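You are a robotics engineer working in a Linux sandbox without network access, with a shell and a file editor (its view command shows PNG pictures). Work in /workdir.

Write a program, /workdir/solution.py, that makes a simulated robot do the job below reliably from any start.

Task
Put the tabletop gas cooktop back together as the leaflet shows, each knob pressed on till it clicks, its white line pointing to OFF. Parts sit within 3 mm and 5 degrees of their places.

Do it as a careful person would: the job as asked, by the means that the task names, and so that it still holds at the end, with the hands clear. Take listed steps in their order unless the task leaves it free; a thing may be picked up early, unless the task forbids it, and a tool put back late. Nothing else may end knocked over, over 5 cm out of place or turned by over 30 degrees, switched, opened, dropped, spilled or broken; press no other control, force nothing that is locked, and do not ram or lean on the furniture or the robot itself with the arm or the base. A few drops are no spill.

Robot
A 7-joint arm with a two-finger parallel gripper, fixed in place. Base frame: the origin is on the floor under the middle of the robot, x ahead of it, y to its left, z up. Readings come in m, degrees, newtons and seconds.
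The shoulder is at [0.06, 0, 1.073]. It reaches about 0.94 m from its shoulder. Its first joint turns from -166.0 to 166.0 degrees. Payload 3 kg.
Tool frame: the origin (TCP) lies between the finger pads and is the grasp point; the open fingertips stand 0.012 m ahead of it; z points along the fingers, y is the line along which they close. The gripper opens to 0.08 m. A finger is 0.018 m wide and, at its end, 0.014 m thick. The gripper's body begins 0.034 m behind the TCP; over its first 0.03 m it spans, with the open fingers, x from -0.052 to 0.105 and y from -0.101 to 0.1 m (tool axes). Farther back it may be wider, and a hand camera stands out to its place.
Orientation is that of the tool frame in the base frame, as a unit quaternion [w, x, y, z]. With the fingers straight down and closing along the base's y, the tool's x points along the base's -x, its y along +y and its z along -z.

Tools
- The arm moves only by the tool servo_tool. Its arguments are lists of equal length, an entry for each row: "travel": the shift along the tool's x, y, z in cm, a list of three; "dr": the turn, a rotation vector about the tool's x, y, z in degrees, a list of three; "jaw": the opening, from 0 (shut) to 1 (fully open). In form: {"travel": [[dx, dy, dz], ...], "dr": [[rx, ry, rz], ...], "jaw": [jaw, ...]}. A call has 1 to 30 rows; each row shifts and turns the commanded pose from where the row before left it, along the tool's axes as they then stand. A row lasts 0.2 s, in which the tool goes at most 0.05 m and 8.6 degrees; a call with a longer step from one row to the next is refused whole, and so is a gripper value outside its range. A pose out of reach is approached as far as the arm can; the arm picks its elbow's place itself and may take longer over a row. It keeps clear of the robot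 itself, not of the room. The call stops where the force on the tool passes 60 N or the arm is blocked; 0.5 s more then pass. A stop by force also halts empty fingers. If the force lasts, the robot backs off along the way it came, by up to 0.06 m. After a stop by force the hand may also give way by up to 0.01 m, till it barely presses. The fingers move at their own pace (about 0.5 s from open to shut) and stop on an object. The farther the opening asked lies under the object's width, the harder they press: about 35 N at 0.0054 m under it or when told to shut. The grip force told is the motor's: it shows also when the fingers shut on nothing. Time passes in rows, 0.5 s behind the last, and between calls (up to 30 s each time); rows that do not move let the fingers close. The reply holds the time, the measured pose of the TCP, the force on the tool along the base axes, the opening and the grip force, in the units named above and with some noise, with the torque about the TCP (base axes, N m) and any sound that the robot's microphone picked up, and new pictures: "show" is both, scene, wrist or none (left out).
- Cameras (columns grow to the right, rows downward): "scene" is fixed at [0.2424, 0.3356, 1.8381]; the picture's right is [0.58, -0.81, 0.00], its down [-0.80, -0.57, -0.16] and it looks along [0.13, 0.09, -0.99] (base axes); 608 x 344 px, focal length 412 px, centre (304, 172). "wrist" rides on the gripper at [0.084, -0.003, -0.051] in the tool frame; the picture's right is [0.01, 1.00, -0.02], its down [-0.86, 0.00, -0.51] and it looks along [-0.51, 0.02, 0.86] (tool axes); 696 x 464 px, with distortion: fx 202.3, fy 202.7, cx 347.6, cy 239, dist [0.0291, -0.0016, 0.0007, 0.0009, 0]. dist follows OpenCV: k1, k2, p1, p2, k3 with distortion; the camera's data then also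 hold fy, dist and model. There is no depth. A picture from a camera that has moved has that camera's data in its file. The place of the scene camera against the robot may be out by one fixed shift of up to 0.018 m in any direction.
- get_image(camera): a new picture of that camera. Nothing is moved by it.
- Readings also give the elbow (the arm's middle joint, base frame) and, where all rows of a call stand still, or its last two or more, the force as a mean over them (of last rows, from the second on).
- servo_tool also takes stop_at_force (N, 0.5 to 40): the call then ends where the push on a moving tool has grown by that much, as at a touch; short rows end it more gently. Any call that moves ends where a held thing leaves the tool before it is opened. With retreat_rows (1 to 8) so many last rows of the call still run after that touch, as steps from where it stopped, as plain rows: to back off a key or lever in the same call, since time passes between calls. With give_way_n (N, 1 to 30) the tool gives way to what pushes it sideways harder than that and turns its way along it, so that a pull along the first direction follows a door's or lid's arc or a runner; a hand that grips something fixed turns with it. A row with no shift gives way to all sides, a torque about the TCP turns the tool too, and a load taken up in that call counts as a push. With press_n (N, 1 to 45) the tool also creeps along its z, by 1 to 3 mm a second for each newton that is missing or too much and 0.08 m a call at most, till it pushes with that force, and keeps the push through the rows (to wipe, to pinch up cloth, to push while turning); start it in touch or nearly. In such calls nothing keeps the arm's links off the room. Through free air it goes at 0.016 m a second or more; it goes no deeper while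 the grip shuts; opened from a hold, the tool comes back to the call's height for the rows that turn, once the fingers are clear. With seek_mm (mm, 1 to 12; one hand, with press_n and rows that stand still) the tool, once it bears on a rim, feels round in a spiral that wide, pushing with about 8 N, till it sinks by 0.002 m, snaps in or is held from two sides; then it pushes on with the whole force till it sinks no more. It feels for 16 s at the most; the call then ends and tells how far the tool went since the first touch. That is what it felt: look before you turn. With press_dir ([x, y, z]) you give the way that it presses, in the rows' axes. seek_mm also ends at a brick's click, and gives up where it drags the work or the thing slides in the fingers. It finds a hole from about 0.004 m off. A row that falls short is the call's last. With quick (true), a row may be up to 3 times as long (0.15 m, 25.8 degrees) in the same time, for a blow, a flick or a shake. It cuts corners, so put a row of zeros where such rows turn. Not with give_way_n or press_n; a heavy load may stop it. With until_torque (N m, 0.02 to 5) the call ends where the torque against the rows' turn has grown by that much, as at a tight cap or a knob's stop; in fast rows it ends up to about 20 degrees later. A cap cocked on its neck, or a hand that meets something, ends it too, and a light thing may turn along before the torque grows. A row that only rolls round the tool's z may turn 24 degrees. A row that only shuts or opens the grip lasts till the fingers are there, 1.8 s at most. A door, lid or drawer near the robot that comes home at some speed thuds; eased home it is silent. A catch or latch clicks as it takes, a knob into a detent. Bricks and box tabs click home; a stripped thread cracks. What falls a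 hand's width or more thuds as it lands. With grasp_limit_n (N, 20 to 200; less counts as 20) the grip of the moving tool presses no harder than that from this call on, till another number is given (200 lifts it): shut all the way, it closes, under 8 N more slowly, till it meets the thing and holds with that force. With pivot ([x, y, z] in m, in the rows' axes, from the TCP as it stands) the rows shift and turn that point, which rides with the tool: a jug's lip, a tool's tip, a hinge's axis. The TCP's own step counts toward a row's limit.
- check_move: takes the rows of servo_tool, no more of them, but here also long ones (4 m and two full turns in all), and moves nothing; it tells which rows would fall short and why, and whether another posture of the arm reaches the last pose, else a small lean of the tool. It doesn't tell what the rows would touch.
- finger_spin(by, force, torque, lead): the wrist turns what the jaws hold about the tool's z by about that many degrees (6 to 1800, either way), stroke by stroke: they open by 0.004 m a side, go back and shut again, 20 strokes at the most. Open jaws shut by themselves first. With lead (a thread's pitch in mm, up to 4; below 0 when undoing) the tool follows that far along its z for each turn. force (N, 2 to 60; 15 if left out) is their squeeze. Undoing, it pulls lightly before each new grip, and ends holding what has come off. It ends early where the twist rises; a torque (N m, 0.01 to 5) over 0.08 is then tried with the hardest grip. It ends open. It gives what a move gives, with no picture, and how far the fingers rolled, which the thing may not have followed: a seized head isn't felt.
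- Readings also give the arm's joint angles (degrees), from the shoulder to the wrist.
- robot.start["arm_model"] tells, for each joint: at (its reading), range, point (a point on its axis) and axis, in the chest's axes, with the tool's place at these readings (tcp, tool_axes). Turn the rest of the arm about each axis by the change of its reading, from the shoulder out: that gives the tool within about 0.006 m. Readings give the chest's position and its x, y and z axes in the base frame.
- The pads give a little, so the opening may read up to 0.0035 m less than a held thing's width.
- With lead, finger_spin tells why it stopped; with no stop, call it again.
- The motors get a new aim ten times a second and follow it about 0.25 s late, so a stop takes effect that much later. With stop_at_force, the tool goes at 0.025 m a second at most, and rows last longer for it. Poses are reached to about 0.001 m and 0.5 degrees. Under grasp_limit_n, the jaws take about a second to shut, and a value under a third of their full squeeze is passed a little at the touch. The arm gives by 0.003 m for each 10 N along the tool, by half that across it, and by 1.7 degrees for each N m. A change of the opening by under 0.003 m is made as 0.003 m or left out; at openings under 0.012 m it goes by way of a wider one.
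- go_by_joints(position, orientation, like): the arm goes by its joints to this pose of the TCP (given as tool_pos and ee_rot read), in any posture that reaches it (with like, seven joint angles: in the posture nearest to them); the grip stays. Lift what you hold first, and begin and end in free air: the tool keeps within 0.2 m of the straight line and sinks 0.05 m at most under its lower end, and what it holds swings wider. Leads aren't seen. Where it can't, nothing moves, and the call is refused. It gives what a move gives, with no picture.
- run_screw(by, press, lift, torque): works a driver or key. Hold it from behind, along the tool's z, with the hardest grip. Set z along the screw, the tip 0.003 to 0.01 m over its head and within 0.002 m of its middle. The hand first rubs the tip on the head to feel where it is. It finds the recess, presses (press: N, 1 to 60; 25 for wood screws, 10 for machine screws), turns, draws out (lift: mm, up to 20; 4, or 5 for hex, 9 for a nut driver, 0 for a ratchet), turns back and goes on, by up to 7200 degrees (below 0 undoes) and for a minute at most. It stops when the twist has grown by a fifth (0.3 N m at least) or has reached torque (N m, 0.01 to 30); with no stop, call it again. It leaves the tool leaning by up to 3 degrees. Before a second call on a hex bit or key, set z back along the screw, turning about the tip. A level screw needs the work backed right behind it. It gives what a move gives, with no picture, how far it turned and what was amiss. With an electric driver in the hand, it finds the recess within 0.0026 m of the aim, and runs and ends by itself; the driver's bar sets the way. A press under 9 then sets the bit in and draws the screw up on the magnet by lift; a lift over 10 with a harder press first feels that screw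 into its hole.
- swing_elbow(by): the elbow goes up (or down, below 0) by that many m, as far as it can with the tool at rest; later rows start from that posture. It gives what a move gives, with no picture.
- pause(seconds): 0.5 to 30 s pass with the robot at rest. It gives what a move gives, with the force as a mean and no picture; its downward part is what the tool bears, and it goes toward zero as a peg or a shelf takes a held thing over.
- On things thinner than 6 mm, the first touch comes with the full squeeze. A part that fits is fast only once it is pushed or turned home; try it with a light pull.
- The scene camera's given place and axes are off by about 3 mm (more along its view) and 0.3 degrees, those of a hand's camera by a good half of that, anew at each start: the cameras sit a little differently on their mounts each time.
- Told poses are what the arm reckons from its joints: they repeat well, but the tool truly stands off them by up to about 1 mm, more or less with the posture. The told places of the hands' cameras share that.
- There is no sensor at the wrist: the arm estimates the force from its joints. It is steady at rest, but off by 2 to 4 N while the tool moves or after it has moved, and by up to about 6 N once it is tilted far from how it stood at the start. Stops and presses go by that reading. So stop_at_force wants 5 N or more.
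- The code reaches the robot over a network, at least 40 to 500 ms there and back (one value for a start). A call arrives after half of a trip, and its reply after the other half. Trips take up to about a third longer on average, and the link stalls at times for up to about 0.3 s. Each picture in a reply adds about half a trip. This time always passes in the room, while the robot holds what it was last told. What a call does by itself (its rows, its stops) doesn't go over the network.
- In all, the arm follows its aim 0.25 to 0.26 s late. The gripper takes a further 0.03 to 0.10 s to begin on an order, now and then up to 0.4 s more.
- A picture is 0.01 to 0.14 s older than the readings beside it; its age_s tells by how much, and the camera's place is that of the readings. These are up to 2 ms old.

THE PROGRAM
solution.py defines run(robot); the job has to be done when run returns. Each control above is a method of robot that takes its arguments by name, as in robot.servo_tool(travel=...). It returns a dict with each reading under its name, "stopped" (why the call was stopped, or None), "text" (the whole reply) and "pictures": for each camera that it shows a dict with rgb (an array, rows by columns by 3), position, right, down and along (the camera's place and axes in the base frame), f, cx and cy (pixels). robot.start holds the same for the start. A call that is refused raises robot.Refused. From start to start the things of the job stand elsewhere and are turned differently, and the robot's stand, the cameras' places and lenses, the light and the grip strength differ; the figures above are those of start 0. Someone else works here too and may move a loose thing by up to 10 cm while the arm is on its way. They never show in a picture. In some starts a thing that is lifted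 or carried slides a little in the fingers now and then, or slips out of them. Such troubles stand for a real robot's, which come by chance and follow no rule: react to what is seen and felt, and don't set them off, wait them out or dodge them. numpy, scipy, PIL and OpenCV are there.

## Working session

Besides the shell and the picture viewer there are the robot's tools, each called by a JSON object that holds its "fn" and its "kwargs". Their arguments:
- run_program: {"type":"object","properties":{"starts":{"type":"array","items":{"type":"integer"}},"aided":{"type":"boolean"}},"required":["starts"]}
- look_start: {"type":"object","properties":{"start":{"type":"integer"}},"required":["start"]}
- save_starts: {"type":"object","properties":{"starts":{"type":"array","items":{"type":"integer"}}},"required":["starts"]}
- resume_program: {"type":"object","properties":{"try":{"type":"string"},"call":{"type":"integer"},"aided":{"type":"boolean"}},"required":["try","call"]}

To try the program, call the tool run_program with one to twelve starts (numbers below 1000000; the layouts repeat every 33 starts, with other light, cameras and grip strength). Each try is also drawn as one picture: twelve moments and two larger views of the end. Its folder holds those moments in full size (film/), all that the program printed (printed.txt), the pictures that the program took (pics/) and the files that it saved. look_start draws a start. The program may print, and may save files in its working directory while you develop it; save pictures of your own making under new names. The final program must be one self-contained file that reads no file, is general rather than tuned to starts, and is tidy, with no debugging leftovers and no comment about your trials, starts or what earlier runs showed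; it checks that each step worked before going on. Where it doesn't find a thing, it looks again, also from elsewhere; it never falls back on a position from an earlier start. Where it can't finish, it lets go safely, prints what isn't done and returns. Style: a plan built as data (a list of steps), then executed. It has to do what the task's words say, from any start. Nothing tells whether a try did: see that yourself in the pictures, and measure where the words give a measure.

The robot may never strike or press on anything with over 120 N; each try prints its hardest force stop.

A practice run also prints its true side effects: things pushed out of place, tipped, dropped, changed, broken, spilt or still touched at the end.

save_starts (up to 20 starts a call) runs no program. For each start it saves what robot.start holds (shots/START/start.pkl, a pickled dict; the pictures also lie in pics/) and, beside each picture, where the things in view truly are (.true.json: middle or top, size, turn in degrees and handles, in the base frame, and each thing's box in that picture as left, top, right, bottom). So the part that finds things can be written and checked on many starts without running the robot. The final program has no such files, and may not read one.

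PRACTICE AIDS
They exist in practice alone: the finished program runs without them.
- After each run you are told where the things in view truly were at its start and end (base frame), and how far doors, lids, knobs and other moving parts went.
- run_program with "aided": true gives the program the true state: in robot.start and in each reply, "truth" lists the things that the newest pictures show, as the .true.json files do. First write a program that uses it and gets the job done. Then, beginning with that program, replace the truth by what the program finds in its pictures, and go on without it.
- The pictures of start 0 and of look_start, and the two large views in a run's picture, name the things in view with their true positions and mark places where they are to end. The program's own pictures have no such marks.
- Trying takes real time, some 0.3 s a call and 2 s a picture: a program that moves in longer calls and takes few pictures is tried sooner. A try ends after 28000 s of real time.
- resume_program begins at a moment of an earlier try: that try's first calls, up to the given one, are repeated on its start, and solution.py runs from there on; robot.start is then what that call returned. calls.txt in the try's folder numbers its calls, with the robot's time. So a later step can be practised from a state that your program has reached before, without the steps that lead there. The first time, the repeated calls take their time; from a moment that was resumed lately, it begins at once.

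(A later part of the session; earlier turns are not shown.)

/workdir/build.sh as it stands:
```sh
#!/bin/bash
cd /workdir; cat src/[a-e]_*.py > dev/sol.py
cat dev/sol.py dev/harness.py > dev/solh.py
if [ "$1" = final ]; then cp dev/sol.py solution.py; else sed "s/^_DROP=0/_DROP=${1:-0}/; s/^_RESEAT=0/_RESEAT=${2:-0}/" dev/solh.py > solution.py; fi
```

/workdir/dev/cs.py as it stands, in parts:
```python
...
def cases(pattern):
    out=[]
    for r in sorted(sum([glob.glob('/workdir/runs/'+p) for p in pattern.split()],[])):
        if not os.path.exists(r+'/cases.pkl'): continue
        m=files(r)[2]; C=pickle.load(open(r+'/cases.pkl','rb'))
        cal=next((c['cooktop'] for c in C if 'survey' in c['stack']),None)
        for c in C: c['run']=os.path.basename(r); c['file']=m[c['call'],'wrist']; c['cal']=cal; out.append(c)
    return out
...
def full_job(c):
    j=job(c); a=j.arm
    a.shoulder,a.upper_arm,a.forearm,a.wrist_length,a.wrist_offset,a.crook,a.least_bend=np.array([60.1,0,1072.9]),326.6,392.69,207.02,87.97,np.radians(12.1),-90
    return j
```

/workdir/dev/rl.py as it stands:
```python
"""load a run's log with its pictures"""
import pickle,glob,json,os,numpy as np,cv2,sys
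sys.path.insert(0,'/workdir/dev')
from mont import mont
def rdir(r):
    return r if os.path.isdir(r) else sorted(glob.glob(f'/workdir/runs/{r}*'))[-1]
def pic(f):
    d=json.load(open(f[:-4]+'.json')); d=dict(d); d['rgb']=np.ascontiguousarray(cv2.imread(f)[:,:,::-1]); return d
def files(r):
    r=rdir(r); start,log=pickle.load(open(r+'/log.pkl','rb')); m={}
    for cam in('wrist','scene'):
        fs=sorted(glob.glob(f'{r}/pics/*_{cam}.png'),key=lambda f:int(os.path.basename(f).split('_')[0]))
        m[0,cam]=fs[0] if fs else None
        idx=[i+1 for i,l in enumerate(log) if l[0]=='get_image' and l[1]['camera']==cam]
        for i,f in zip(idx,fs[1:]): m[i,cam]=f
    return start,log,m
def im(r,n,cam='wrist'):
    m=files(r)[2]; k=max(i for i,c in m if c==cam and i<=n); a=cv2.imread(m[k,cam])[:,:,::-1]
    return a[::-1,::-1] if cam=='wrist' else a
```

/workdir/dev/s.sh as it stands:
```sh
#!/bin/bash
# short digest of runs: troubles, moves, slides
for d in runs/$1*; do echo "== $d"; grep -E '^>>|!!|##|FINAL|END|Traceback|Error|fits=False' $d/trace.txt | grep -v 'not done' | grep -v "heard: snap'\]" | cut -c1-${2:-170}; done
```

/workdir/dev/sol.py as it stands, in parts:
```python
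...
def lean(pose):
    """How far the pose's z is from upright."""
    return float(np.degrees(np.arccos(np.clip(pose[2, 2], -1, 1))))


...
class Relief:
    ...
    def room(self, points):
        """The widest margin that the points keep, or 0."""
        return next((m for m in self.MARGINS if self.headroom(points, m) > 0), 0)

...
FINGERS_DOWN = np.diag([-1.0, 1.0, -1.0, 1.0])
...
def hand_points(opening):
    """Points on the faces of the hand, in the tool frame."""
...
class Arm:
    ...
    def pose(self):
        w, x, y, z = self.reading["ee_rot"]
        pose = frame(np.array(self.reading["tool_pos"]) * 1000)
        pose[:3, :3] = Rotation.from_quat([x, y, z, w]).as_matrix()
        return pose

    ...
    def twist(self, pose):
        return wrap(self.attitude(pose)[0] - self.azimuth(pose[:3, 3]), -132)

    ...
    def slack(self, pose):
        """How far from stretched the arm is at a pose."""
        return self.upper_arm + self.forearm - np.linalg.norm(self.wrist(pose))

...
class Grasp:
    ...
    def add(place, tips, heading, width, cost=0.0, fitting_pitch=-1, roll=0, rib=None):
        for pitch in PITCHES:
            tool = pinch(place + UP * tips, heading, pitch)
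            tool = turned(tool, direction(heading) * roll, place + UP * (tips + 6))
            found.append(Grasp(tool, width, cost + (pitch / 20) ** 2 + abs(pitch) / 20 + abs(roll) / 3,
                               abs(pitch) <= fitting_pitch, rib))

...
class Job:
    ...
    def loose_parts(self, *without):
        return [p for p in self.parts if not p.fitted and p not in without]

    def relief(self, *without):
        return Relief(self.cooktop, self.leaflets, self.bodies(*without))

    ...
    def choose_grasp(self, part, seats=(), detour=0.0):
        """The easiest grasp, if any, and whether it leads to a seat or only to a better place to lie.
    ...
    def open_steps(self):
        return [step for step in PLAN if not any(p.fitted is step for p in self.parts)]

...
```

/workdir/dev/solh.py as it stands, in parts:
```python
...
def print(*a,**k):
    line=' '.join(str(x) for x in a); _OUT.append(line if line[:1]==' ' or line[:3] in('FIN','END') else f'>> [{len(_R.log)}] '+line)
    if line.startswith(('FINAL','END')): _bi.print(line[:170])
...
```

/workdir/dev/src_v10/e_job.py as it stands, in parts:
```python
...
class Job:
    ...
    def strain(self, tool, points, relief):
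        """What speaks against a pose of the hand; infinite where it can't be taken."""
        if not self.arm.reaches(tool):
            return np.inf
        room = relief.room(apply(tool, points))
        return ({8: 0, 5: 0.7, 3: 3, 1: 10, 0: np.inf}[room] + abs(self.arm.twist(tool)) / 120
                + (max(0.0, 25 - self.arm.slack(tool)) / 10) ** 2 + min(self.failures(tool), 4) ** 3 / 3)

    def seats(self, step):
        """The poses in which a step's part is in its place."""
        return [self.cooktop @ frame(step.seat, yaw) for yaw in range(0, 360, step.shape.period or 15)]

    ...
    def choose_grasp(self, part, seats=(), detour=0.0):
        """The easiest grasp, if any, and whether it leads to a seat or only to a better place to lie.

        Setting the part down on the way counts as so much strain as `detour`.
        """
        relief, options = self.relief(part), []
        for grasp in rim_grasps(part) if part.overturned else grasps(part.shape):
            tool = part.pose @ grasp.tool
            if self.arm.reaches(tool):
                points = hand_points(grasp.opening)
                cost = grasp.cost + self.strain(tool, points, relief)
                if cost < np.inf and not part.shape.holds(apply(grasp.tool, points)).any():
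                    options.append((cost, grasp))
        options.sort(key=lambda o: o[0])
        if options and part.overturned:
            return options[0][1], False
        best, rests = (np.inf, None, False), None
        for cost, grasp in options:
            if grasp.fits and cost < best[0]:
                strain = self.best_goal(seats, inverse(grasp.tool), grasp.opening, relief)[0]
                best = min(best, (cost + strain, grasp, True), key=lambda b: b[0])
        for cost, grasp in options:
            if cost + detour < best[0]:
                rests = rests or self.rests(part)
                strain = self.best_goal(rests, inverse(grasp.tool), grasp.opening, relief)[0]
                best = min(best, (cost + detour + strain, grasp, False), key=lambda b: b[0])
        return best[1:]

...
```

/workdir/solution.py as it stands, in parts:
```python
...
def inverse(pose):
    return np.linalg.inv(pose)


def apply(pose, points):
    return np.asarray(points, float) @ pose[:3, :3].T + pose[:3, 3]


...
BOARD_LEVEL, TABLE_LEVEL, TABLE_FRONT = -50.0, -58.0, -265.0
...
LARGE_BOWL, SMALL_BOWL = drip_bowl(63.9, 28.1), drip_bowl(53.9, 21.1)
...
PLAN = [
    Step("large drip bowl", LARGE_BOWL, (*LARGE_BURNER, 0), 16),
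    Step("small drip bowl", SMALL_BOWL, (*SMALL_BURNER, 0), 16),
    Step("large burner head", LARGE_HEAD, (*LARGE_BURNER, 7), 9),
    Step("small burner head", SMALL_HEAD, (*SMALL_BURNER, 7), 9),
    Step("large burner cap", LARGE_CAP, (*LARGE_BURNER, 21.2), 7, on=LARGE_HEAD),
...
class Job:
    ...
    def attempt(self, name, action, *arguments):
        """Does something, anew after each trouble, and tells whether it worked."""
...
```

```bash
cd /workdir; python - <<'EOF'
p='src/e_job.py'; s=open(p).read()
old='''    def seats(self, step):
'''
new='''    def edge_risk(self, part, tool):
        """What speaks against a grasp near the table's edge: a part that slips swings toward the fingers."""
        swung = apply(inverse(self.cooktop), (2 * tool - part.pose)[:3, 3])
        return max(0.0, TABLE_FRONT + 125 - swung[1]) / 25

    def seats(self, step):
'''
assert s.count(old)==1; s=s.replace(old,new)
old='''                cost = grasp.cost + self.strain(tool, points, relief)
'''
new='''                cost = grasp.cost + self.strain(tool, points, relief) + self.edge_risk(part, tool)
'''
assert s.count(old)==1; s=s.replace(old,new)
open(p,'w').write(s)
EOF
./build.sh; cp dev/final_v10.py solution.py; cat dev/cs.py; sed -n 1,40p dev/t45.py
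```

```text
"""recorded looks as cases"""
import sys,pickle,glob,importlib; sys.path.insert(0,'/workdir/dev')
from rl import *
import sol as S
from sol import *
np.set_printoptions(precision=2,suppress=True,linewidth=200)
def shape_of(n): return KNOB if 'knob' in n else next(s.shape for s in PLAN if s.name==n)
def name_of(shape): return 'cooktop knob' if shape is KNOB else next(s.name for s in PLAN if s.shape is shape)
class Fake:
    Refused=RuntimeError
    def __init__(s,f): s.f=f
    def get_image(s,camera): return {'pictures':{'wrist':pic(s.f)}}
def cases(pattern):
    out=[]
    for r in sorted(sum([glob.glob('/workdir/runs/'+p) for p in pattern.split()],[])):
        if not os.path.exists(r+'/cases.pkl'): continue
        m=files(r)[2]; C=pickle.load(open(r+'/cases.pkl','rb'))
        cal=next((c['cooktop'] for c in C if 'survey' in c['stack']),None)
        for c in C: c['run']=os.path.basename(r); c['file']=m[c['call'],'wrist']; c['cal']=cal; out.append(c)
    return out
def job(c,cal=False):
    j=Job.__new__(Job); a=j.arm=Arm.__new__(Arm)
    a.robot=Fake(c['file']); a.reading=c['reading']; a.camera=c['camera']; a.correction=c['correction']; a.opening=a.width; a.gains=white_balance(pic(os.path.dirname(c["file"])+"/000_wrist.png"))
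    j.cooktop=c['cal'] if cal else c['cooktop']; j.parts=[]; j.doubted=[]; j.checked=[]; j.failed=[]; j.leaflets=c.get("leaflets") or find_leaflet([],j.cooktop); j.held=None; j.in_hand=c['in_hand']; j.as_taken=c['as_taken']; j.grip=c['grip']
    for n,pose,fitted,held in c['parts']:
        p=Part(shape_of(n),pose,1,fitted and next(s for s in PLAN if s.name==fitted)); j.parts.append(p)
        if held: j.held=p
    return j
def true_pose(c,shape,near):
    T=[t for t in c['truth'] or [] if t['name']==name_of(shape)]
    if not T: return None,None
    t=min(T,key=lambda t:np.linalg.norm(np.array(t['centre'])*1000-near[:3,3]))
    return frame(np.array(t['centre'])*1000-shape.middle,t['yaw']),t['tilt']
def draw(view,raw,items,others=(),pad=14,size=420):
    P=[]
    for shape,pose,col in items:
        t=trace(shape,pose,view,others); P.append((t.pixels(view,pose)[1],col))
    allp=view.project(apply(items[0][1],items[0][0].edges[:,:3])); lo=allp.min(0)-pad; hi=allp.max(0)+pad; cen=(lo+hi)/2; s=size/(hi-lo).max()
    M=np.array([[s,0,size/2-cen[0]*s],[0,s,size/2-cen[1]*s]])
    im=cv2.warpAffine((255*(raw/255.)**0.7).astype(np.uint8),M,(size,size),flags=cv2.INTER_CUBIC)
    for px,col in P:
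        for p in px: cv2.circle(im,tuple(np.round((p@M[:,:2].T+M[:,2])*16).astype(int)),16,col,-1,cv2.LINE_AA,4)
    return im[::-1,::-1]
def full_job(c):
    j=job(c); a=j.arm
    a.shoulder,a.upper_arm,a.forearm,a.wrist_length,a.wrist_offset,a.crook,a.least_bend=np.array([60.1,0,1072.9]),326.6,392.69,207.02,87.97,np.radians(12.1),-90
    return j
from cs import *
from multiprocessing import Pool
C=[c for c in cases('055* 036* 04[3-9]* 050*') if 'confirm' in c['stack'] and c['stack'][0]=='look_at']
G=[]
for c in C:
    key=[f for _,_,f,_ in c['parts']]
    if G and G[-1][-1]['run']==c['run'] and c['call']-G[-1][-1]['call']<16 and [f for _,_,f,_ in G[-1][-1]['parts']]==key: G[-1].append(c)
    else: G.append([c])
G=[g for g in G if len(g)>1]
def one(i):
    g=G[i]; views=[job(c).arm.look() for c in g]; out=[]
    for n in range(1,len(g)+1):
      for len_ in (1,2):
        j=job(g[n-1])
        _,step,part=min(((gap(p.pose,j.cooktop@frame(s.seat)),s,p) for s in PLAN if not any(p.fitted is s for p in j.parts) for p in j.parts if not p.fitted and p.shape is s.shape),key=lambda b:b[0])
        ok=j.sits(step,part,views[:n],len_); out.append('%.2f'%part.score if ok else '----')
      out.append('|')
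    return g[0]['run'],g[0]['call'],step.name,' '.join(out)
if __name__=='__main__':
    with Pool() as p: R=p.map(one,range(len(G)))
    for r in sorted(R,key=lambda r:r[2]): print(*r)
```

```bash
cd /workdir/dev; cat > t50.py <<'EOF'
from cs import *
from multiprocessing import Pool
C=[c for c in cases('04[6-9]* 050* 056*') if c['stack'][0]=='pick']
risk=Job.edge_risk
def one(i):
    c=C[i]; j=full_job(c); a=j.arm
    part=min(j.loose_parts(),key=lambda p:np.linalg.norm((p.pose-a.pose)[:2,3])-(p.shape.radius if p.shape.kind in('bowl','support') else 0))
    step=next((s for s in j.open_steps() if s.shape is part.shape),None)
    if step is None: return None
    out=[]
    for f in (lambda *a:0,risk):
        Job.edge_risk=f
        g,fits=j.choose_grasp(part,j.seats(step),8)
        if g is None: out.append(None); continue
        t=part.pose@g.tool
        out.append((fits,int(apply(inverse(j.cooktop),(2*t-part.pose)[:3,3])[1]),int(a.twist(t)),int(round(lean(t@FINGERS_DOWN))),int(a.slack(t)),j.relief(part).room(apply(t,hand_points(g.opening)))))
    return c['run'],step.name,apply(inverse(j.cooktop),part.pose[:3,3])[:2].round(),out
if __name__=='__main__':
    with Pool() as p: R=[r for r in p.map(one,range(len(C))) if r]
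    D=[r for r in R if r[3][0]!=r[3][1]]
    print(len(R),len(D))
    seen=set()
    for r in sorted(D,key=lambda r:(r[1],r[2][1])):
        k=(r[1],tuple((r[2]/8).round()))
        if k not in seen: seen.add(k); print(*r)
    print('still near edge'); 
    for r in R:
        if r[3][1] and r[3][1][1]<-170 and ('bowl' in r[1] or 'support' in r[1]): print(*r)
EOF
time python t50.py
```

```text
802 129
049_start440 large drip bowl [-341. -159.] [(True, -253, 2, 0, 174, 8), (True, -136, -55, 0, 119, 8)]
049_start442 large drip bowl [-327. -143.] [(True, -219, -3, 0, 146, 8), (True, -127, -46, 0, 103, 8)]
047_start343 large drip bowl [-286. -142.] [(True, -217, 0, 1, 167, 8), (True, -125, -43, 1, 123, 8)]
056_start92 large drip bowl [-321. -139.] [(True, -221, 7, 0, 140, 8), (True, -130, -36, 0, 94, 8)]
048_start406 large drip bowl [-315. -136.] [(True, -219, 4, 0, 68, 8), (True, -129, -38, 0, 23, 8)]
048_start399 large drip bowl [-316. -132.] [(True, -211, -3, 0, 194, 8), (True, -120, -46, 0, 152, 8)]
046_start151 large drip bowl [-298. -121.] [(True, -178, -1, 0, 187, 8), (True, -115, -30, 0, 157, 8)]
048_start415 large drip bowl [-365. -117.] [(True, -174, -6, 0, 151, 8), (True, -111, -35, 0, 121, 8)]
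047_start343 large drip bowl [-275. -104.] [(True, -180, 2, 0, 147, 8), (True, -120, -26, 0, 116, 8)]
047_start339 large drip bowl [-282.  -99.] [(True, -178, 0, 0, 213, 8), (True, -119, -30, 0, 183, 8)]
050_start502 large drip bowl [-310.  -69.] [(True, -146, 6, 0, 224, 8), (True, -118, -8, 0, 208, 8)]
049_start430 large pan support [-321. -130.] [(True, -180, 10, 0, 108, 8), (True, -79, 9, 0, 38, 8)]
047_start341 small drip bowl [ 325. -178.] [(True, -246, -6, 0, 287, 8), (True, -91, -31, 0, 254, 8)]
048_start413 small drip bowl [ 334. -177.] [(True, -235, 5, 0, 247, 8), (True, -82, -34, 0, 222, 8)]
056_start92 small drip bowl [ 379. -175.] [(True, -233, 4, 0, 129, 8), (True, -139, 10, 0, 142, 8)]
047_start343 small drip bowl [ 322. -162.] [(True, -226, -4, 0, 223, 8), (True, -65, -43, 0, 183, 8)]
048_start406 small drip bowl [ 280. -160.] [(True, -191, 5, 0, 163, 8), (True, -137, 34, 0, 138, 8)]
056_start89 small drip bowl [ 295. -160.] [(True, -230, -2, 0, 284, 8), (True, -127, 55, 0, 238, 8)]
046_start206 small drip bowl [ 382. -158.] [(True, -212, 1, 0, 121, 8), (True, -103, -7, 0, 116, 8)]
046_start239 small drip bowl [ 379. -157.] [(True, -211, 1, 0, 122, 8), (True, -126, 7, 0, 129, 8)]
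047_start331 small drip bowl [ 447. -157.] [(True, -223, -3, 0, 135, 8), (True, -89, -12, 0, 120, 8)]
048_start398 small drip bowl [ 314. -155.] [(True, -228, -5, 0, 170, 8), (True, -126, 52, 0, 122, 8)]
049_start430 small drip bowl [ 448. -155.] [(True, -222, -3, 0, 135, 8), (True, -88, -12, 0, 120, 8)]
056_start95 small drip bowl [ 442. -154.] [(True, -224, 0, 0, 101, 8), (True, -104, 7, 0, 108, 8)]
047_start334 small drip bowl [ 318. -151.] [(True, -196, 3, 0, 246, 8), (True, -116, 46, 0, 210, 8)]
046_start285 small drip bowl [ 301. -147.] [(True, -207, -5, 0, 272, 8), (True, -129, 38, 0, 235, 8)]
048_start410 small drip bowl [ 335. -145.] [(True, -217, -4, 0, 169, 8), (True, -55, -28, 0, 139, 8)]
056_start94 small drip bowl [ 416. -145.] [(True, -220, 0, 0, 134, 8), (True, -91, 6, 0, 140, 8)]
048_start403 small drip bowl [ 292. -143.] [(True, -205, 6, 0, 225, 8), (True, -128, 49, 0, 190, 8)]
056_start96 small drip bowl [ 362. -140.] [(True, -213, -7, 0, 218, 8), (True, -67, -17, 0, 196, 8)]
046_start135 small drip bowl [ 292. -138.] [(True, -198, -2, 0, 264, 8), (True, -120, 41, 0, 227, 8)]
048_start401 small drip bowl [ 346. -136.] [(True, -189, 3, 0, 189, 8), (True, -60, -21, 0, 173, 8)]
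056_start98 small drip bowl [ 334. -134.] [(True, -199, 7, 0, 206, 8), (True, -50, -17, 0, 197, 8)]
048_start411 small drip bowl [ 480. -133.] [(True, -205, 1, 3, 114, 8), (True, -130, 45, 3, 78, 8)]
046_start218 small drip bowl [ 316. -129.] [(True, -180, 4, 0, 282, 8), (True, -127, 33, 0, 257, 8)]
048_start396 small drip bowl [ 286. -126.] [(True, -174, -1, 0, 243, 8), (True, -121, 27, 0, 217, 8)]
047_start348 small drip bowl [ 288. -123.] [(True, -186, 0, 0, 147, 8), (True, -136, 29, 0, 121, 8)]
056_start93 small drip bowl [ 280. -120.] [(True, -180, -4, 0, 158, 8), (True, -130, 24, 0, 132, 8)]
046_start285 small drip bowl [ 367. -111.] [(True, -171, -1, 0, 208, 8), (True, -50, -11, 0, 197, 8)]
048_start408 small drip bowl [ 327. -106.] [(True, -176, -5, 0, 139, 8), (True, -49, 66, 0, 85, 8)]
056_start91 small drip bowl [ 320. -100.] [(True, -163, -8, 0, 181, 8), (True, -59, 49, 0, 133, 8)]
048_start399 small drip bowl [335. -94.] [(True, -155, -1, 0, 203, 8), (True, -130, 13, 0, 190, 8)]
still near edge
real	4m4.027s
user	7m47.307s
sys	0m11.970s
```

```bash
cd /workdir; ./build.sh
```

```text
(no output)
```

{"fn": "run_program", "kwargs": {"starts": [7013,440,76,430], "aided": true}}

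```text
start 7013: the program ran to its end; ended at 412 s after 283 calls; force stops 0; side effects: none; picture: runs/059_start7013/film.png
truly, at the start (base frame, m): large drip bowl middle [0.611, 0.246, 0.747], turned -101.0 degrees; large burner head middle [0.542, 0.1, 0.748], turned 143.0 degrees; large burner cap middle [0.49, -0.127, 0.746], turned 64.0 degrees; large pan support middle [0.786, 0.222, 0.764], turned -101.0 degrees; small drip bowl middle [0.446, -0.384, 0.747], turned -40.0 degrees; small burner head middle [0.541, 0.029, 0.748], turned 71.0 degrees; small burner cap middle [0.502, -0.192, 0.746], turned 115.0 degrees; small pan support middle [0.699, -0.471, 0.764], turned -11.0 degrees; cooktop knob middle [0.669, 0.362, 0.751], turned 14.0 degrees; cooktop knob middle [0.627, -0.337, 0.751], turned 151.0 degrees; tabletop gas cooktop middle [0.686, -0.089, 0.771], turned -101.0 degrees; cooktop board middle [0.641, -0.081, 0.734], turned -101.0 degrees
truly, at the end (base frame, m): large drip bowl middle [0.732, 0.008, 0.797], turned -82.0 degrees; large burner head middle [0.732, 0.009, 0.805], turned 172.0 degrees; large burner cap middle [0.732, 0.009, 0.817], turned 96.0 degrees; large pan support middle [0.732, 0.008, 0.814], turned -101.0 degrees; small drip bowl middle [0.691, -0.207, 0.797], turned 12.0 degrees; small burner head middle [0.69, -0.208, 0.805], turned 72.0 degrees; small burner cap middle [0.69, -0.207, 0.817], turned 123.0 degrees; small pan support middle [0.691, -0.208, 0.814], turned -11.0 degrees; cooktop knob middle [0.588, -0.116, 0.804], turned -101.0 degrees; cooktop knob middle [0.605, -0.028, 0.804], turned -100.0 degrees; tabletop gas cooktop middle [0.687, -0.09, 0.771], turned -101.0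 degrees; cooktop board middle [0.641, -0.081, 0.734], turned -101.0 degrees; cooktop leaflet middle [0.953, -0.068, 0.863], turned -98.0 degrees
FINAL OK 0.8/-1 1.0/-1 0.2/-1 0.9/-1 0.2/-0 0.1/-0 0.8/-1/y0 1.3/-1/y0 0.5/-0/y1 0.4/-0/y0 clicks 2
END cpu 60 calls 283 t 412 fmax 49

start 440: the program ran to its end; ended at 373 s after 283 calls; force stops 0; side effects: none; picture: runs/059_start440/film.png
truly, at the start (base frame, m): large drip bowl middle [0.476, 0.475, 0.762], turned -79.0 degrees; large burner head middle [0.482, 0.117, 0.763], turned -156.0 degrees; large burner cap middle [0.453, 0.327, 0.761], turned -27.0 degrees; large pan support middle [0.648, 0.518, 0.779], turned -79.0 degrees; small drip bowl middle [0.551, -0.161, 0.762], turned -110.0 degrees; small burner head middle [0.533, -0.008, 0.763], turned 71.0 degrees; small burner cap middle [0.48, 0.231, 0.761], turned 46.0 degrees; small pan support middle [0.82, -0.136, 0.779], turned 124.0 degrees; cooktop knob middle [0.506, 0.592, 0.766], turned -82.0 degrees; cooktop knob middle [0.61, -0.271, 0.766], turned 168.0 degrees
truly, at the end (base frame, m): large drip bowl middle [0.677, 0.3, 0.812], turned -55.0 degrees; large burner head middle [0.676, 0.3, 0.82], turned -71.0 degrees; large burner cap middle [0.677, 0.3, 0.832], turned -70.0 degrees; large pan support middle [0.677, 0.3, 0.829], turned -79.0 degrees; small drip bowl middle [0.718, 0.085, 0.812], turned -55.0 degrees; small burner head middle [0.717, 0.084, 0.82], turned 69.0 degrees; small burner cap middle [0.718, 0.083, 0.832], turned 41.0 degrees; small pan support middle [0.717, 0.084, 0.829], turned 100.0 degrees; cooktop knob middle [0.572, 0.219, 0.818], turned -79.0 degrees; cooktop knob middle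 [0.589, 0.13, 0.818], turned -79.0 degrees; tabletop gas cooktop middle [0.671, 0.192, 0.786], turned -79.0 degrees; cooktop board middle [0.625, 0.183, 0.749], turned -79.0 degrees; cooktop leaflet middle [0.958, 0.217, 0.878], turned -87.0 degrees
FINAL OK 0.4/-0 1.5/-0 0.6/-0 0.3/-0 0.4/-0 1.1/-0 0.4/-0/y0 0.3/-0/y-1 0.4/-1/y0 1.0/-1/y0 clicks 2
END cpu 42 calls 283 t 373 fmax 43

start 76: the program ran to its end; ended at 451 s after 300 calls; force stops 0; side effects: none; picture: runs/059_start76/film.png
truly, at the start (base frame, m): large drip bowl middle [0.371, 0.671, 0.763], turned -57.0 degrees; large burner head middle [0.527, 0.33, 0.764], turned -124.0 degrees; large burner cap middle [0.415, 0.516, 0.762], turned 3.0 degrees; large pan support middle [0.514, 0.776, 0.78], turned -57.0 degrees; small drip bowl middle [0.672, 0.158, 0.763], turned -55.0 degrees; small burner head middle [0.593, 0.28, 0.764], turned 4.0 degrees; small burner cap middle [0.466, 0.452, 0.762], turned -152.0 degrees; small pan support middle [0.911, 0.278, 0.78], turned -155.0 degrees; cooktop knob middle [0.285, 0.751, 0.767], turned 137.0 degrees; cooktop knob middle [0.755, 0.256, 0.767], turned 89.0 degrees
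truly, at the end (base frame, m): large drip bowl middle [0.623, 0.585, 0.813], turned -8.0 degrees; large burner head middle [0.623, 0.584, 0.821], turned -136.0 degrees; large burner cap middle [0.623, 0.584, 0.833], turned -12.0 degrees; large pan support middle [0.624, 0.585, 0.83], turned -147.0 degrees; small drip bowl middle [0.744, 0.399, 0.813], turned -82.0 degrees; small burner head middle [0.743, 0.401, 0.821], turned 16.0 degrees; small burner cap middle [0.743, 0.4, 0.833], turned -177.0 degrees; small pan support middle [0.744, 0.4, 0.83], turned -147.0 degrees; cooktop knob middle [0.606, 0.395, 0.819], turned -57.0 degrees; cooktop knob middle [0.557, 0.47, 0.819], turned -57.0 degrees; tabletop gas cooktop middle [0.659, 0.483, 0.787], turned -57.0 degrees; cooktop board middle [0.62, 0.458, 0.75], turned -57.0 degrees
FINAL OK 0.2/-1 1.8/-1 0.8/-1 0.9/-1 0.8/-0 0.4/-0 0.9/-1/y0 1.3/-1/y0 0.5/-1/y0 0.5/-1/y0 clicks 2
END cpu 38 calls 300 t 451 fmax 34

start 430: the program ran to its end; ended at 402 s after 294 calls; force stops 0; side effects: none; picture: runs/059_start430/film.png
truly, at the start (base frame, m): large drip bowl middle [0.574, 0.509, 0.76], turned -80.0 degrees; large burner head middle [0.523, 0.333, 0.761], turned -12.0 degrees; large burner cap middle [0.605, 0.126, 0.758], turned -26.0 degrees; large pan support middle [0.747, 0.549, 0.777], turned -80.0 degrees; small drip bowl middle [0.682, -0.246, 0.76], turned -70.0 degrees; small burner head middle [0.602, 0.038, 0.761], turned 104.0 degrees; small burner cap middle [0.565, 0.252, 0.758], turned -114.0 degrees; small pan support middle [0.916, -0.176, 0.777], turned -124.0 degrees; cooktop knob middle [0.569, 0.624, 0.764], turned -72.0 degrees; cooktop knob middle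 [0.708, -0.149, 0.764], turned 111.0 degrees
truly, at the end (base frame, m): large drip bowl middle [0.771, 0.331, 0.81], turned -46.0 degrees; large burner head middle [0.77, 0.33, 0.818], turned 54.0 degrees; large burner cap middle [0.77, 0.33, 0.829], turned 4.0 degrees; large pan support middle [0.771, 0.331, 0.827], turned -80.0 degrees; small drip bowl middle [0.808, 0.113, 0.81], turned -31.0 degrees; small burner head middle [0.809, 0.113, 0.818], turned 104.0 degrees; small burner cap middle [0.809, 0.113, 0.829], turned -134.0 degrees; small pan support middle [0.809, 0.113, 0.827], turned -170.0 degrees; cooktop knob middle [0.665, 0.251, 0.816], turned -80.0 degrees; cooktop knob middle [0.681, 0.162, 0.816], turned -80.0 degrees; tabletop gas cooktop middle [0.764, 0.222, 0.784], turned -80.0 degrees; cooktop board middle [0.718, 0.215, 0.747], turned -80.0 degrees; cooktop leaflet middle [1.036, 0.269, 0.875], turned -87.0 degrees
FINAL OK 1.2/-1 0.4/-1 1.4/-0 0.6/-0 1.4/-1 0.6/-1 1.2/-0/y0 0.6/-0/y0 0.2/-1/y0 0.7/-1/y0 clicks 2
END cpu 39 calls 294 t 402 fmax 34
```

```bash
cd /workdir; ./build.sh final; dev/s.sh 059 200; for d in runs/059*; do echo $d; grep -E 'measure.*bowl' $d/trace.txt | cut -c1-120; done
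```

```text
== runs/059_start430
  [162 t=226 cpu=0.3] check_hold w=6.9 score 0.98 d=[12.5  0.   9.5] r=[ 0.1 11.4  0.1] ERR [0.5 0.1 1.1] tilt 11.0/11 dyaw -1.0 at [-317.4   35.1  -35.9] yaw 89 lean 11.0 !!SLIDE
>> [165] large pan support: the arm was stopped: stopped in row 2: the force on the tool changed by as much as was asked; the commanded pose now lies on the row's line, as far along as the tool got
  [169 t=238 cpu=0.3] check_hold w=6.9 score 0.97 d=[15.6  0.1  5.2] r=[-0.1  9.5 -0. ] ERR [ 0.3 -0.   0.6] tilt 9.9/10 dyaw -0.7 at [-311.5  -89.6  -37.5] yaw 90 lean 9.9 !!SLIDE
FINAL OK 1.2/-1 0.4/-1 1.4/-0 0.6/-0 1.4/-1 0.6/-1 1.2/-0/y0 0.6/-0/y0 0.2/-1/y0 0.7/-1/y0 clicks 2
END cpu 39 calls 294 t 402 fmax 34
== runs/059_start440
      [24] !!MOVED large drip bowl [0.476, 0.475, 0.762] 0 -> [0.462, 0.429, 0.762] 0
>> [26] large drip bowl: it has been moved
  [257 t=342 cpu=0.1] check_hold w=11.7 score 0.79 d=[0.9 0.2 8. ] r=[-0.2  0.2  0.1] ERR [-0.3  0.6  1.3] tilt 0.4/2 dyaw -0.5 at [ 45.1 -88.7  28.5] yaw -0 lean 0.4 !!SLIDE
FINAL OK 0.4/-0 1.5/-0 0.6/-0 0.3/-0 0.4/-0 1.1/-0 0.4/-0/y0 0.3/-0/y-1 0.4/-1/y0 1.0/-1/y0 clicks 2
END cpu 42 calls 283 t 373 fmax 43
== runs/059_start7013
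      [223] ## servo_tool {'press_n': 10, 'seek_mm': 3} ['the tool went since the first touch: [-0.001, -0.0002, 0.0002]', 'stopped in row 3: it sank and bears again, or is held from two sides; the co
FINAL OK 0.8/-1 1.0/-1 0.2/-1 0.9/-1 0.2/-0 0.1/-0 0.8/-1/y0 1.3/-1/y0 0.5/-0/y1 0.4/-0/y0 clicks 2
END cpu 60 calls 283 t 412 fmax 49
== runs/059_start76
  [211 t=322 cpu=0.7] choose_grasp w=33 cost 2.5 fits=False at [ 0.  0. 25.] twist 84 tilt 0 slack 61
FINAL OK 0.2/-1 1.8/-1 0.8/-1 0.9/-1 0.8/-0 0.4/-0 0.9/-1/y0 1.3/-1/y0 0.5/-1/y0 0.5/-1/y0 clicks 2
END cpu 38 calls 300 t 451 fmax 34
runs/059_start430
  [23 t=54 cpu=0.1] measure large drip bowl True 0.91 at [-314.8 -134.3  -50.3] yaw 80 lean 0.1 ERR [0.  0.1 0.2] tilt 0
  [26 t=58 cpu=0.1] measure large drip bowl True 0.87 at [-314.8 -134.6  -50. ] yaw 80 lean 0.4 ERR [-0.2  0.1  0.5] til
  [45 t=82 cpu=0.1] measure small drip bowl True 0.87 at [ 447.8 -154.9  -50.1] yaw 80 lean 0.0 ERR [ 0.1 -0.2  0.5] til
  [48 t=86 cpu=0.1] measure small drip bowl True 0.81 at [ 447.7 -155.   -49.9] yaw 80 lean 0.3 ERR [-0.1 -0.   0.6] til
runs/059_start440
  [23 t=54 cpu=0.1] measure large drip bowl True 0.81 at [-315.1 -134.3  -49.7] yaw 80 lean 0.1 ERR [0.4 1.1 0.8] tilt 0
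  [26 t=59 cpu=0.8] measure large drip bowl False 0.81 at [-315.1 -134.3  -49.7] yaw 80 lean 0.1 ERR [14.4 47.1  0.8] ti
  [29 t=64 cpu=0.5] measure large drip bowl False 0.81 at [-315.1 -134.3  -49.7] yaw 80 lean 0.1 ERR [14.4 47.1  0.8] ti
  [31 t=66 cpu=0.1] measure large drip bowl True 0.81 at [-271.8 -157.   -49.9] yaw 79 lean 0.2 ERR [0.  0.4 0.6] tilt 0
  [34 t=70 cpu=0.8] measure large drip bowl True 0.74 at [-271.6 -157.3  -49.6] yaw 80 lean 0.1 ERR [-0.2  0.2  0.9] til
  [53 t=94 cpu=0.1] measure small drip bowl True 0.88 at [ 325.3 -178.5  -49.7] yaw 80 lean 0.1 ERR [ 0.  -0.4  0.8] til
  [56 t=98 cpu=0.1] measure small drip bowl True 0.84 at [ 325.2 -178.3  -49.9] yaw 80 lean 0.2 ERR [ 0.2 -0.3  0.6] til
runs/059_start7013
  [23 t=59 cpu=0.1] measure large drip bowl True 0.95 at [-314.4 -133.7  -49.8] yaw 101 lean 0.2 ERR [ 0.3 -0.4  0.8] ti
  [27 t=64 cpu=0.1] measure large drip bowl True 0.93 at [-314.6 -133.9  -50.1] yaw 101 lean 0.4 ERR [ 0.1 -0.1  0.6] ti
  [47 t=88 cpu=0.1] measure small drip bowl True 0.92 at [ 336.3 -177.1  -49.6] yaw 101 lean 0.1 ERR [-1.5 -0.8  1.2] ti
  [50 t=103 cpu=0.7] measure small drip bowl True 0.72 at [ 336.3 -176.4  -50.7] yaw 101 lean 0.8 ERR [-0.8 -0.8  0.1] t
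runs/059_start76
  [23 t=56 cpu=0.1] measure large drip bowl True 0.88 at [-314.9 -134.7  -50.6] yaw 57 lean 0.2 ERR [-0.3  0.4 -0. ] til
  [26 t=61 cpu=0.1] measure large drip bowl True 0.84 at [-314.7 -134.7  -49.9] yaw 57 lean 0.5 ERR [-0.2  0.3  0.7] til
  [46 t=88 cpu=0.1] measure small drip bowl True 0.83 at [ 279.2 -160.6  -50. ] yaw 57 lean 0.1 ERR [-0.1  0.7  0.6] til
  [49 t=92 cpu=0.1] measure small drip bowl True 0.81 at [ 279.  -160.7  -49.6] yaw 57 lean 0.2 ERR [-0.2  0.8  1. ] til
```

```bash
cd /workdir; grep -n -A32 'measure large pan support' runs/059_start430/trace.txt | head -48 | cut -c1-230; echo; grep -n -A8 'measure large pan support' runs/049_start430/trace.txt | head -24 | cut -c1-230
```

```text
81:  [155 t=218 cpu=0.1] measure large pan support True 0.94 at [-325.1   42.2  -49.5] yaw 90 lean 0.1 ERR [-0.6 -0.1  1. ] tilt 0.1/0 dyaw -0.3
82-  [155 t=218 cpu=0.1] choose_grasp w=7 cost 3.8 fits=True at [-44.6 -44.6  51.4] twist 17 tilt 10 slack 17
83:  [157 t=220 cpu=0.2] measure large pan support True 0.96 at [-325.    42.4  -49.7] yaw 90 lean 0.1 ERR [-0.5 -0.2  0.7] tilt 0.1/0 dyaw -0.3
84-  [162 t=226 cpu=0.3] check_hold w=6.9 score 0.98 d=[12.5  0.   9.5] r=[ 0.1 11.4  0.1] ERR [0.5 0.1 1.1] tilt 11.0/11 dyaw -1.0 at [-317.4   35.1  -35.9] yaw 89 lean 11.0 !!SLIDE
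85->> [165] large pan support: the arm was stopped: stopped in row 2: the force on the tool changed by as much as was asked; the commanded pose now lies on the row's line, as far along as the tool got
86-  [169 t=238 cpu=0.3] check_hold w=6.9 score 0.97 d=[15.6  0.1  5.2] r=[-0.1  9.5 -0. ] ERR [ 0.3 -0.   0.6] tilt 9.9/10 dyaw -0.7 at [-311.5  -89.6  -37.5] yaw 90 lean 9.9 !!SLIDE
87-  [171] release at [-320.3  -79.8  -50. ] yaw 90 lean 0.3 F [-0.5, 1.1, 1.1]
88-  [177 t=249 cpu=0.1] seen_cooktop 1 views [-0.5 -0.3] yaw 0.20
89:  [179 t=251 cpu=0.1] measure large pan support True 0.96 at [-320.7  -79.2  -50. ] yaw 90 lean 0.0 ERR [0.4 0.1 0.4] tilt 0.0/0 dyaw -0.1
90-  [179 t=251 cpu=0.2] choose_grasp w=7 cost 0.0 fits=True at [-25.3 -25.3  52. ] twist 13 tilt 0 slack 67
91:  [182 t=254 cpu=0.2] measure large pan support True 0.98 at [-320.6  -79.3  -49.9] yaw 90 lean 0.1 ERR [0.4 0.  0.6] tilt 0.0/0 dyaw -0.2
92-  [187 t=260 cpu=0.1] check_hold w=6.7 score 0.97 d=[-0.1  0.6 -0.5] r=[ 0.1 -0.2 -0. ] ERR [ 0.  -0.4  1. ] tilt 0.2/0 dyaw -0.3 at [-320.2  -79.7  -25.4] yaw 90 lean 0.2
93-  [191 t=264 cpu=0.1] check_hold w=6.7 score 0.96 d=[-0.  0.  0.] r=[-0.   0.1 -0. ] ERR [-0.  -0.6  1.5] tilt 0.3/0 dyaw -0.6 at [-104.5   29.7   40. ] yaw 90 lean 0.3
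94-  [193 t=266 cpu=0.1] check_hold w=6.7 score 0.93 d=[ 0.  0. -0.] r=[0.1 0.  0.1] ERR [0.  0.1 1.4] tilt 0.3/0 dyaw -0.2 at [-105.3   29.8   23. ] yaw 90 lean 0.3
95-  [193 t=266 cpu=0.0] aim goal [-0.5  0.1] off [-0.6  0.1 22.6] twist 31 slack 55
96-  [195 t=270 cpu=0.0] lower True [-0.4  0.1  0.7]
97-  [195] release at [-105.8   29.9    0.8] yaw 90 lean 0.2 F [-2.0, 1.4, -2.6]
98-  [200 t=275 cpu=0.1] seen_cooktop 1 views [ 0. -0.] yaw -0.00
99-  [200 t=275 cpu=0.6] sits large pan support True 0.97 off [-0.4 -0.2  0. ] ERR [ 0.1 -0.8  0.5] tilt 0.0/0 dyaw -0.1
100-  [203 t=282 cpu=0.1] measure small pan support True 0.99 at [417.7  86.8 -49.7] yaw 136 lean 0.4 ERR [-0.6 -0.   0.8] tilt 0.4/1 dyaw 0.1
101-  [203 t=282 cpu=0.1] choose_grasp w=7 cost 2.0 fits=True at [-21.1  21.1  54.4] twist 23 tilt 20 slack 14
102-  [205 t=284 cpu=0.2] measure small pan support True 0.99 at [418.   87.  -50.2] yaw 136 lean 0.4 ERR [-0.4 -0.3  0.3] tilt 0.4/1 dyaw 0.1
103-  [210 t=290 cpu=0.1] check_hold w=6.7 score 0.97 d=[-0.1  0.5 -0.7] r=[ 0.2 -0.1  0.2] ERR [-0.2  0.2  1.3] tilt 0.3/0 dyaw -0.2 at [418.5  86.1 -25.2] yaw 136 lean 0.3
104-  [214 t=295 cpu=0.1] check_hold w=6.7 score 0.94 d=[ 0.1 -0.  -0.1] r=[ 0.   0.1 -0. ] ERR [-0.5  0.8  0.8] tilt 0.1/0 dyaw -0.5 at [115.2  30.   39.3] yaw 90 lean 0.1
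105-  [216 t=297 cpu=0.1] check_hold w=6.7 score 0.96 d=[-0. -0.  0.] r=[ 0.  -0.   0.1] ERR [0.1 0.5 0.7] tilt 0.1/0 dyaw -0.6 at [115.4  29.6  23.2] yaw 90 lean 0.1
106-  [216 t=297 cpu=0.0] aim goal [ 0. -0.] off [-0.   0.1 23.2] twist -45 slack 117
107-  [218 t=301 cpu=0.0] lower True [0.  0.3 1.3]
108-  [218] release at [114.6  30.    1.2] yaw 90 lean 0.2 F [-1.2, 2.2, -1.2]
109-  [223 t=307 cpu=0.1] seen_cooktop 1 views [ 0. -0.] yaw -0.00
110-  [223 t=307 cpu=0.6] sits small pan support True 0.97 off [0.4 0.1 0. ] ERR [ 0.5 -0.4  0.5] tilt 0.0/0 dyaw -0.1
111-  [226 t=313 cpu=0.1] measure cooktop knob True 0.93 at [-429.2 -120.1  -49.5] yaw 8 lean 0.1 ERR [-0.2  0.2  1.3] tilt 0.1/0 dyaw -0.5
112-  [226 t=313 cpu=0.4] choose_grasp w=13 cost 0.8 fits=True at [-0.  -0.5 25.9] twist -33 tilt 10 slack 24
113-  [229 t=317 cpu=0.1] measure cooktop knob True 0.94 at [-429.3 -120.   -49.9] yaw 8 lean 0.2 ERR [-0.1  0.3  0.9] tilt 0.2/0 dyaw -0.3
114-  [234 t=323 cpu=0.1] check_hold w=12.2 score 0.95 d=[-0.6  0.4 -0. ] r=[-0.2 -0.1  0. ] ERR [-0.1  0.6  1.1] tilt 0.3/0 dyaw -0.4 at [-429.6 -120.   -24.7] yaw 8 lean 0.3
115-  [237 t=327 cpu=0.1] check_hold w=12.2 score 0.89 d=[-0.1 -0.1 -0. ] r=[0.1 0.1 0. ] ERR [0.6 0.6 0.6] tilt 0.3/0 dyaw -0.5 at [-44.7 -87.7  36.8] yaw -0 lean 0.3
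116-  [239 t=328 cpu=0.1] check_hold w=12.2 score 1.00 d=[ 0.3  0.  -0.4] r=[-0.1  0.1 -0. ] ERR [ 0.2 -0.4  1.1] tilt 0.3/0 dyaw -0.4 at [-44.9 -89.   20.3] yaw -0 lean 0.3
117-  [239 t=328 cpu=0.0] aim goal [ 0. -0.] off [-0.9  0.  18.1] twist -13 slack 186
118-      [248] ## servo_tool {} ['heard: snap'] [-8.0, 1.5, 20.9] 0.0123
119-  [249 t=342 cpu=0.0] press_home 45.7:2 42.7:0 29.2:2 29.2:2 26.6:2 26.7:2 26.6:7 26.5:13 26.4:18 25.4:21* 25.4:3
120-  [249] release at [-45.  -88.2   2.5] yaw -0 lean 0.2 F [0.7, 5.9, 2.9]
121-  [254 t=346 cpu=0.1] seen_cooktop 1 views [1.1 2.2] yaw -0.36
122-  [254 t=346 cpu=0.2] sits left knob True 0.92 off [-0.2  0.2 -0. ] ERR [0.3 0.1 1. ] tilt 0.0/0 dyaw -1.0
123-  [257 t=350 cpu=0.1] measure cooktop knob True 0.99 at [ 355.6 -112.9  -49.8] yaw -169 lean 0.2 ERR [-0.1  0.8  1. ] tilt 0.2/0 dyaw 0.2

81:  [156 t=211 cpu=0.1] measure large pan support True 0.97 at [-325.5   41.9  -49.9] yaw 90 lean 0.1 ERR [-1.1  0.1  0.6] tilt 0.1/0 dyaw -0.3
82-  [156 t=211 cpu=0.1] choose_grasp w=7 cost 3.8 fits=True at [-44.6 -44.6  51.4] twist 17 tilt 10 slack 18
83:  [158 t=213 cpu=0.2] measure large pan support True 0.95 at [-325.4   42.6  -50.2] yaw 90 lean 0.2 ERR [-0.4  0.   0.3] tilt 0.2/0 dyaw -0.3
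84-  [163 t=219 cpu=0.2] check_hold w=6.9 score 0.98 d=[11.9  0.4  8.4] r=[ 0.3 10.9  0.1] ERR [0.3 0.1 1.1] tilt 10.8/11 dyaw -1.1 at [-317.6   35.   -35.9] yaw 89 lean 10.8 !!SLIDE
85->> [166] large pan support: the arm was stopped: stopped in row 2: the force on the tool changed by as much as was asked; the commanded pose now lies on the row's line, as far along as the tool got
86-  [170 t=231 cpu=0.2] check_hold w=6.9 score 0.94 d=[12.1 -0.1  9.8] r=[0.  8.9 0. ] ERR [0.3 0.  1.3] tilt 8.7/9 dyaw -0.9 at [-314.9 -135.3  -38.9] yaw 89 lean 8.7 !!SLIDE
87-  [172] release at [-320.8 -129.7  -49.7] yaw 90 lean 0.1 F [-1.0, 0.6, 3.4]
88-  [178 t=241 cpu=0.1] seen_cooktop 1 views [-0.3 -0.2] yaw 0.23
89:  [180 t=243 cpu=0.1] measure large pan support True 0.97 at [-321.  -129.9  -50. ] yaw 90 lean 0.1 ERR [-0.7 -0.2  0.5] tilt 0.1/0 dyaw -0.1
90-  [180 t=243 cpu=0.2] choose_grasp w=7 cost 0.0 fits=True at [-25.3 -25.3  52. ] twist 10 tilt 0 slack 109
91:  [183 t=245 cpu=0.2] measure large pan support True 0.98 at [-320.8 -129.8  -49.8] yaw 90 lean 0.1 ERR [-0.5 -0.4  0.7] tilt 0.1/0 dyaw -0.1
92-  [188 t=251 cpu=0.1] check_hold w=6.7 score 0.97 d=[-0.4  0.1 -0.3] r=[ 0.  -0.3  0. ] ERR [ 0.1 -0.1  1.1] tilt 0.2/0 dyaw -0.3 at [-320.1 -130.4  -25.3] yaw 90 lean 0.2
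93-  [192 t=256 cpu=0.1] check_hold w=6.7 score 0.96 d=[ 0. -0.  0.] r=[-0.1  0.1 -0. ] ERR [-0.3 -0.3  1.3] tilt 0.1/0 dyaw -0.1 at [-104.8   30.3   38.9] yaw 90 lean 0.1
94-  [194 t=258 cpu=0.1] check_hold w=6.7 score 0.93 d=[ 0. -0. -0.] r=[0. 0. 0.] ERR [-0.1 -0.5  1.4] tilt 0.1/0 dyaw -0.1 at [-104.6   30.5   22.9] yaw 90 lean 0.1
95-  [194 t=258 cpu=0.0] aim goal [-0.5  0.1] off [ 0.5 -0.6 23.1] twist 31 slack 55
96-  [196 t=262 cpu=0.0] lower True [0.2 0.1 0.6]
97-  [196] release at [-105.5   30.3    0.6] yaw 90 lean 0.1 F [-2.3, 0.9, -2.8]
98-  [201 t=267 cpu=0.1] seen_cooktop 1 views [0. 0.] yaw 0.00
99-  [201 t=267 cpu=0.0] sits large pan support True 0.99 off [-0.4  0.   0. ] ERR [0.3 0.2 0.4] tilt 0.0/0 dyaw -0.1
```

```bash
cd /workdir; ./build.sh; cat >> solution.py <<'EOF'
def _run(robot):
    job=Job(robot); job.attempt('prep',job.prepare)
    next(p for p in job.parts if p.shape is LARGE_BOWL).fitted=PLAN[0]
    job.attempt('small bowl',job.ensure,PLAN[1])
EOF
```

```text
(no output)
```

{"fn": "resume_program", "kwargs": {"try": "057_start7013", "call": 44, "aided": true}}

```text
start 7013: the program ran to its end; ended at 206 s after 63 calls; force stops 0; side effects: none; picture: runs/060_start7013/film.png
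truly, at the start (base frame, m): large drip bowl middle [0.611, 0.246, 0.747], turned -101.0 degrees; large burner head middle [0.542, 0.1, 0.748], turned 143.0 degrees; large burner cap middle [0.49, -0.127, 0.746], turned 64.0 degrees; large pan support middle [0.786, 0.222, 0.764], turned -101.0 degrees; small drip bowl middle [0.446, -0.384, 0.747], turned -40.0 degrees; small burner head middle [0.541, 0.029, 0.748], turned 71.0 degrees; small burner cap middle [0.502, -0.192, 0.746], turned 115.0 degrees; small pan support middle [0.699, -0.471, 0.764], turned -11.0 degrees; cooktop knob middle [0.669, 0.362, 0.751], turned 14.0 degrees; cooktop knob middle [0.627, -0.337, 0.751], turned 151.0 degrees; tabletop gas cooktop middle [0.686, -0.089, 0.771], turned -101.0 degrees; cooktop board middle [0.641, -0.081, 0.734], turned -101.0 degrees
truly, at the end (base frame, m): large drip bowl middle [0.732, 0.009, 0.797], turned -131.0 degrees; large burner head middle [0.542, 0.1, 0.748], turned 143.0 degrees; large burner cap middle [0.49, -0.127, 0.746], turned 64.0 degrees; large pan support middle [0.786, 0.222, 0.764], turned -101.0 degrees; small drip bowl middle [0.69, -0.207, 0.797], turned -21.0 degrees; small burner head middle [0.541, 0.029, 0.748], turned 71.0 degrees; small burner cap middle [0.502, -0.192, 0.746], turned 115.0 degrees; small pan support middle [0.699, -0.471, 0.764], turned -11.0 degrees; cooktop knob middle [0.669, 0.362, 0.751], turned 14.0 degrees; cooktop knob middle [0.627, -0.337, 0.751], turned 151.0 degrees; tabletop gas cooktop middle [0.686, -0.089, 0.771], turned -101.0 degrees; cooktop board middle [0.641, -0.081, 0.734], turned -101.0 degrees; cooktop leaflet middle [0.953, -0.068, 0.863], turned -98.0 degrees
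FINAL BAD 0.5/-1 0.5/-1 210.2/-58 278.9/-58 277.1/-72 188.1/-72 219.9/-51/y-0 264.2/-51/y-0 310.4/-53/y-108 224.8/-53/y-108 clicks 0
END cpu 35 calls 63 t 206 fmax 4
```

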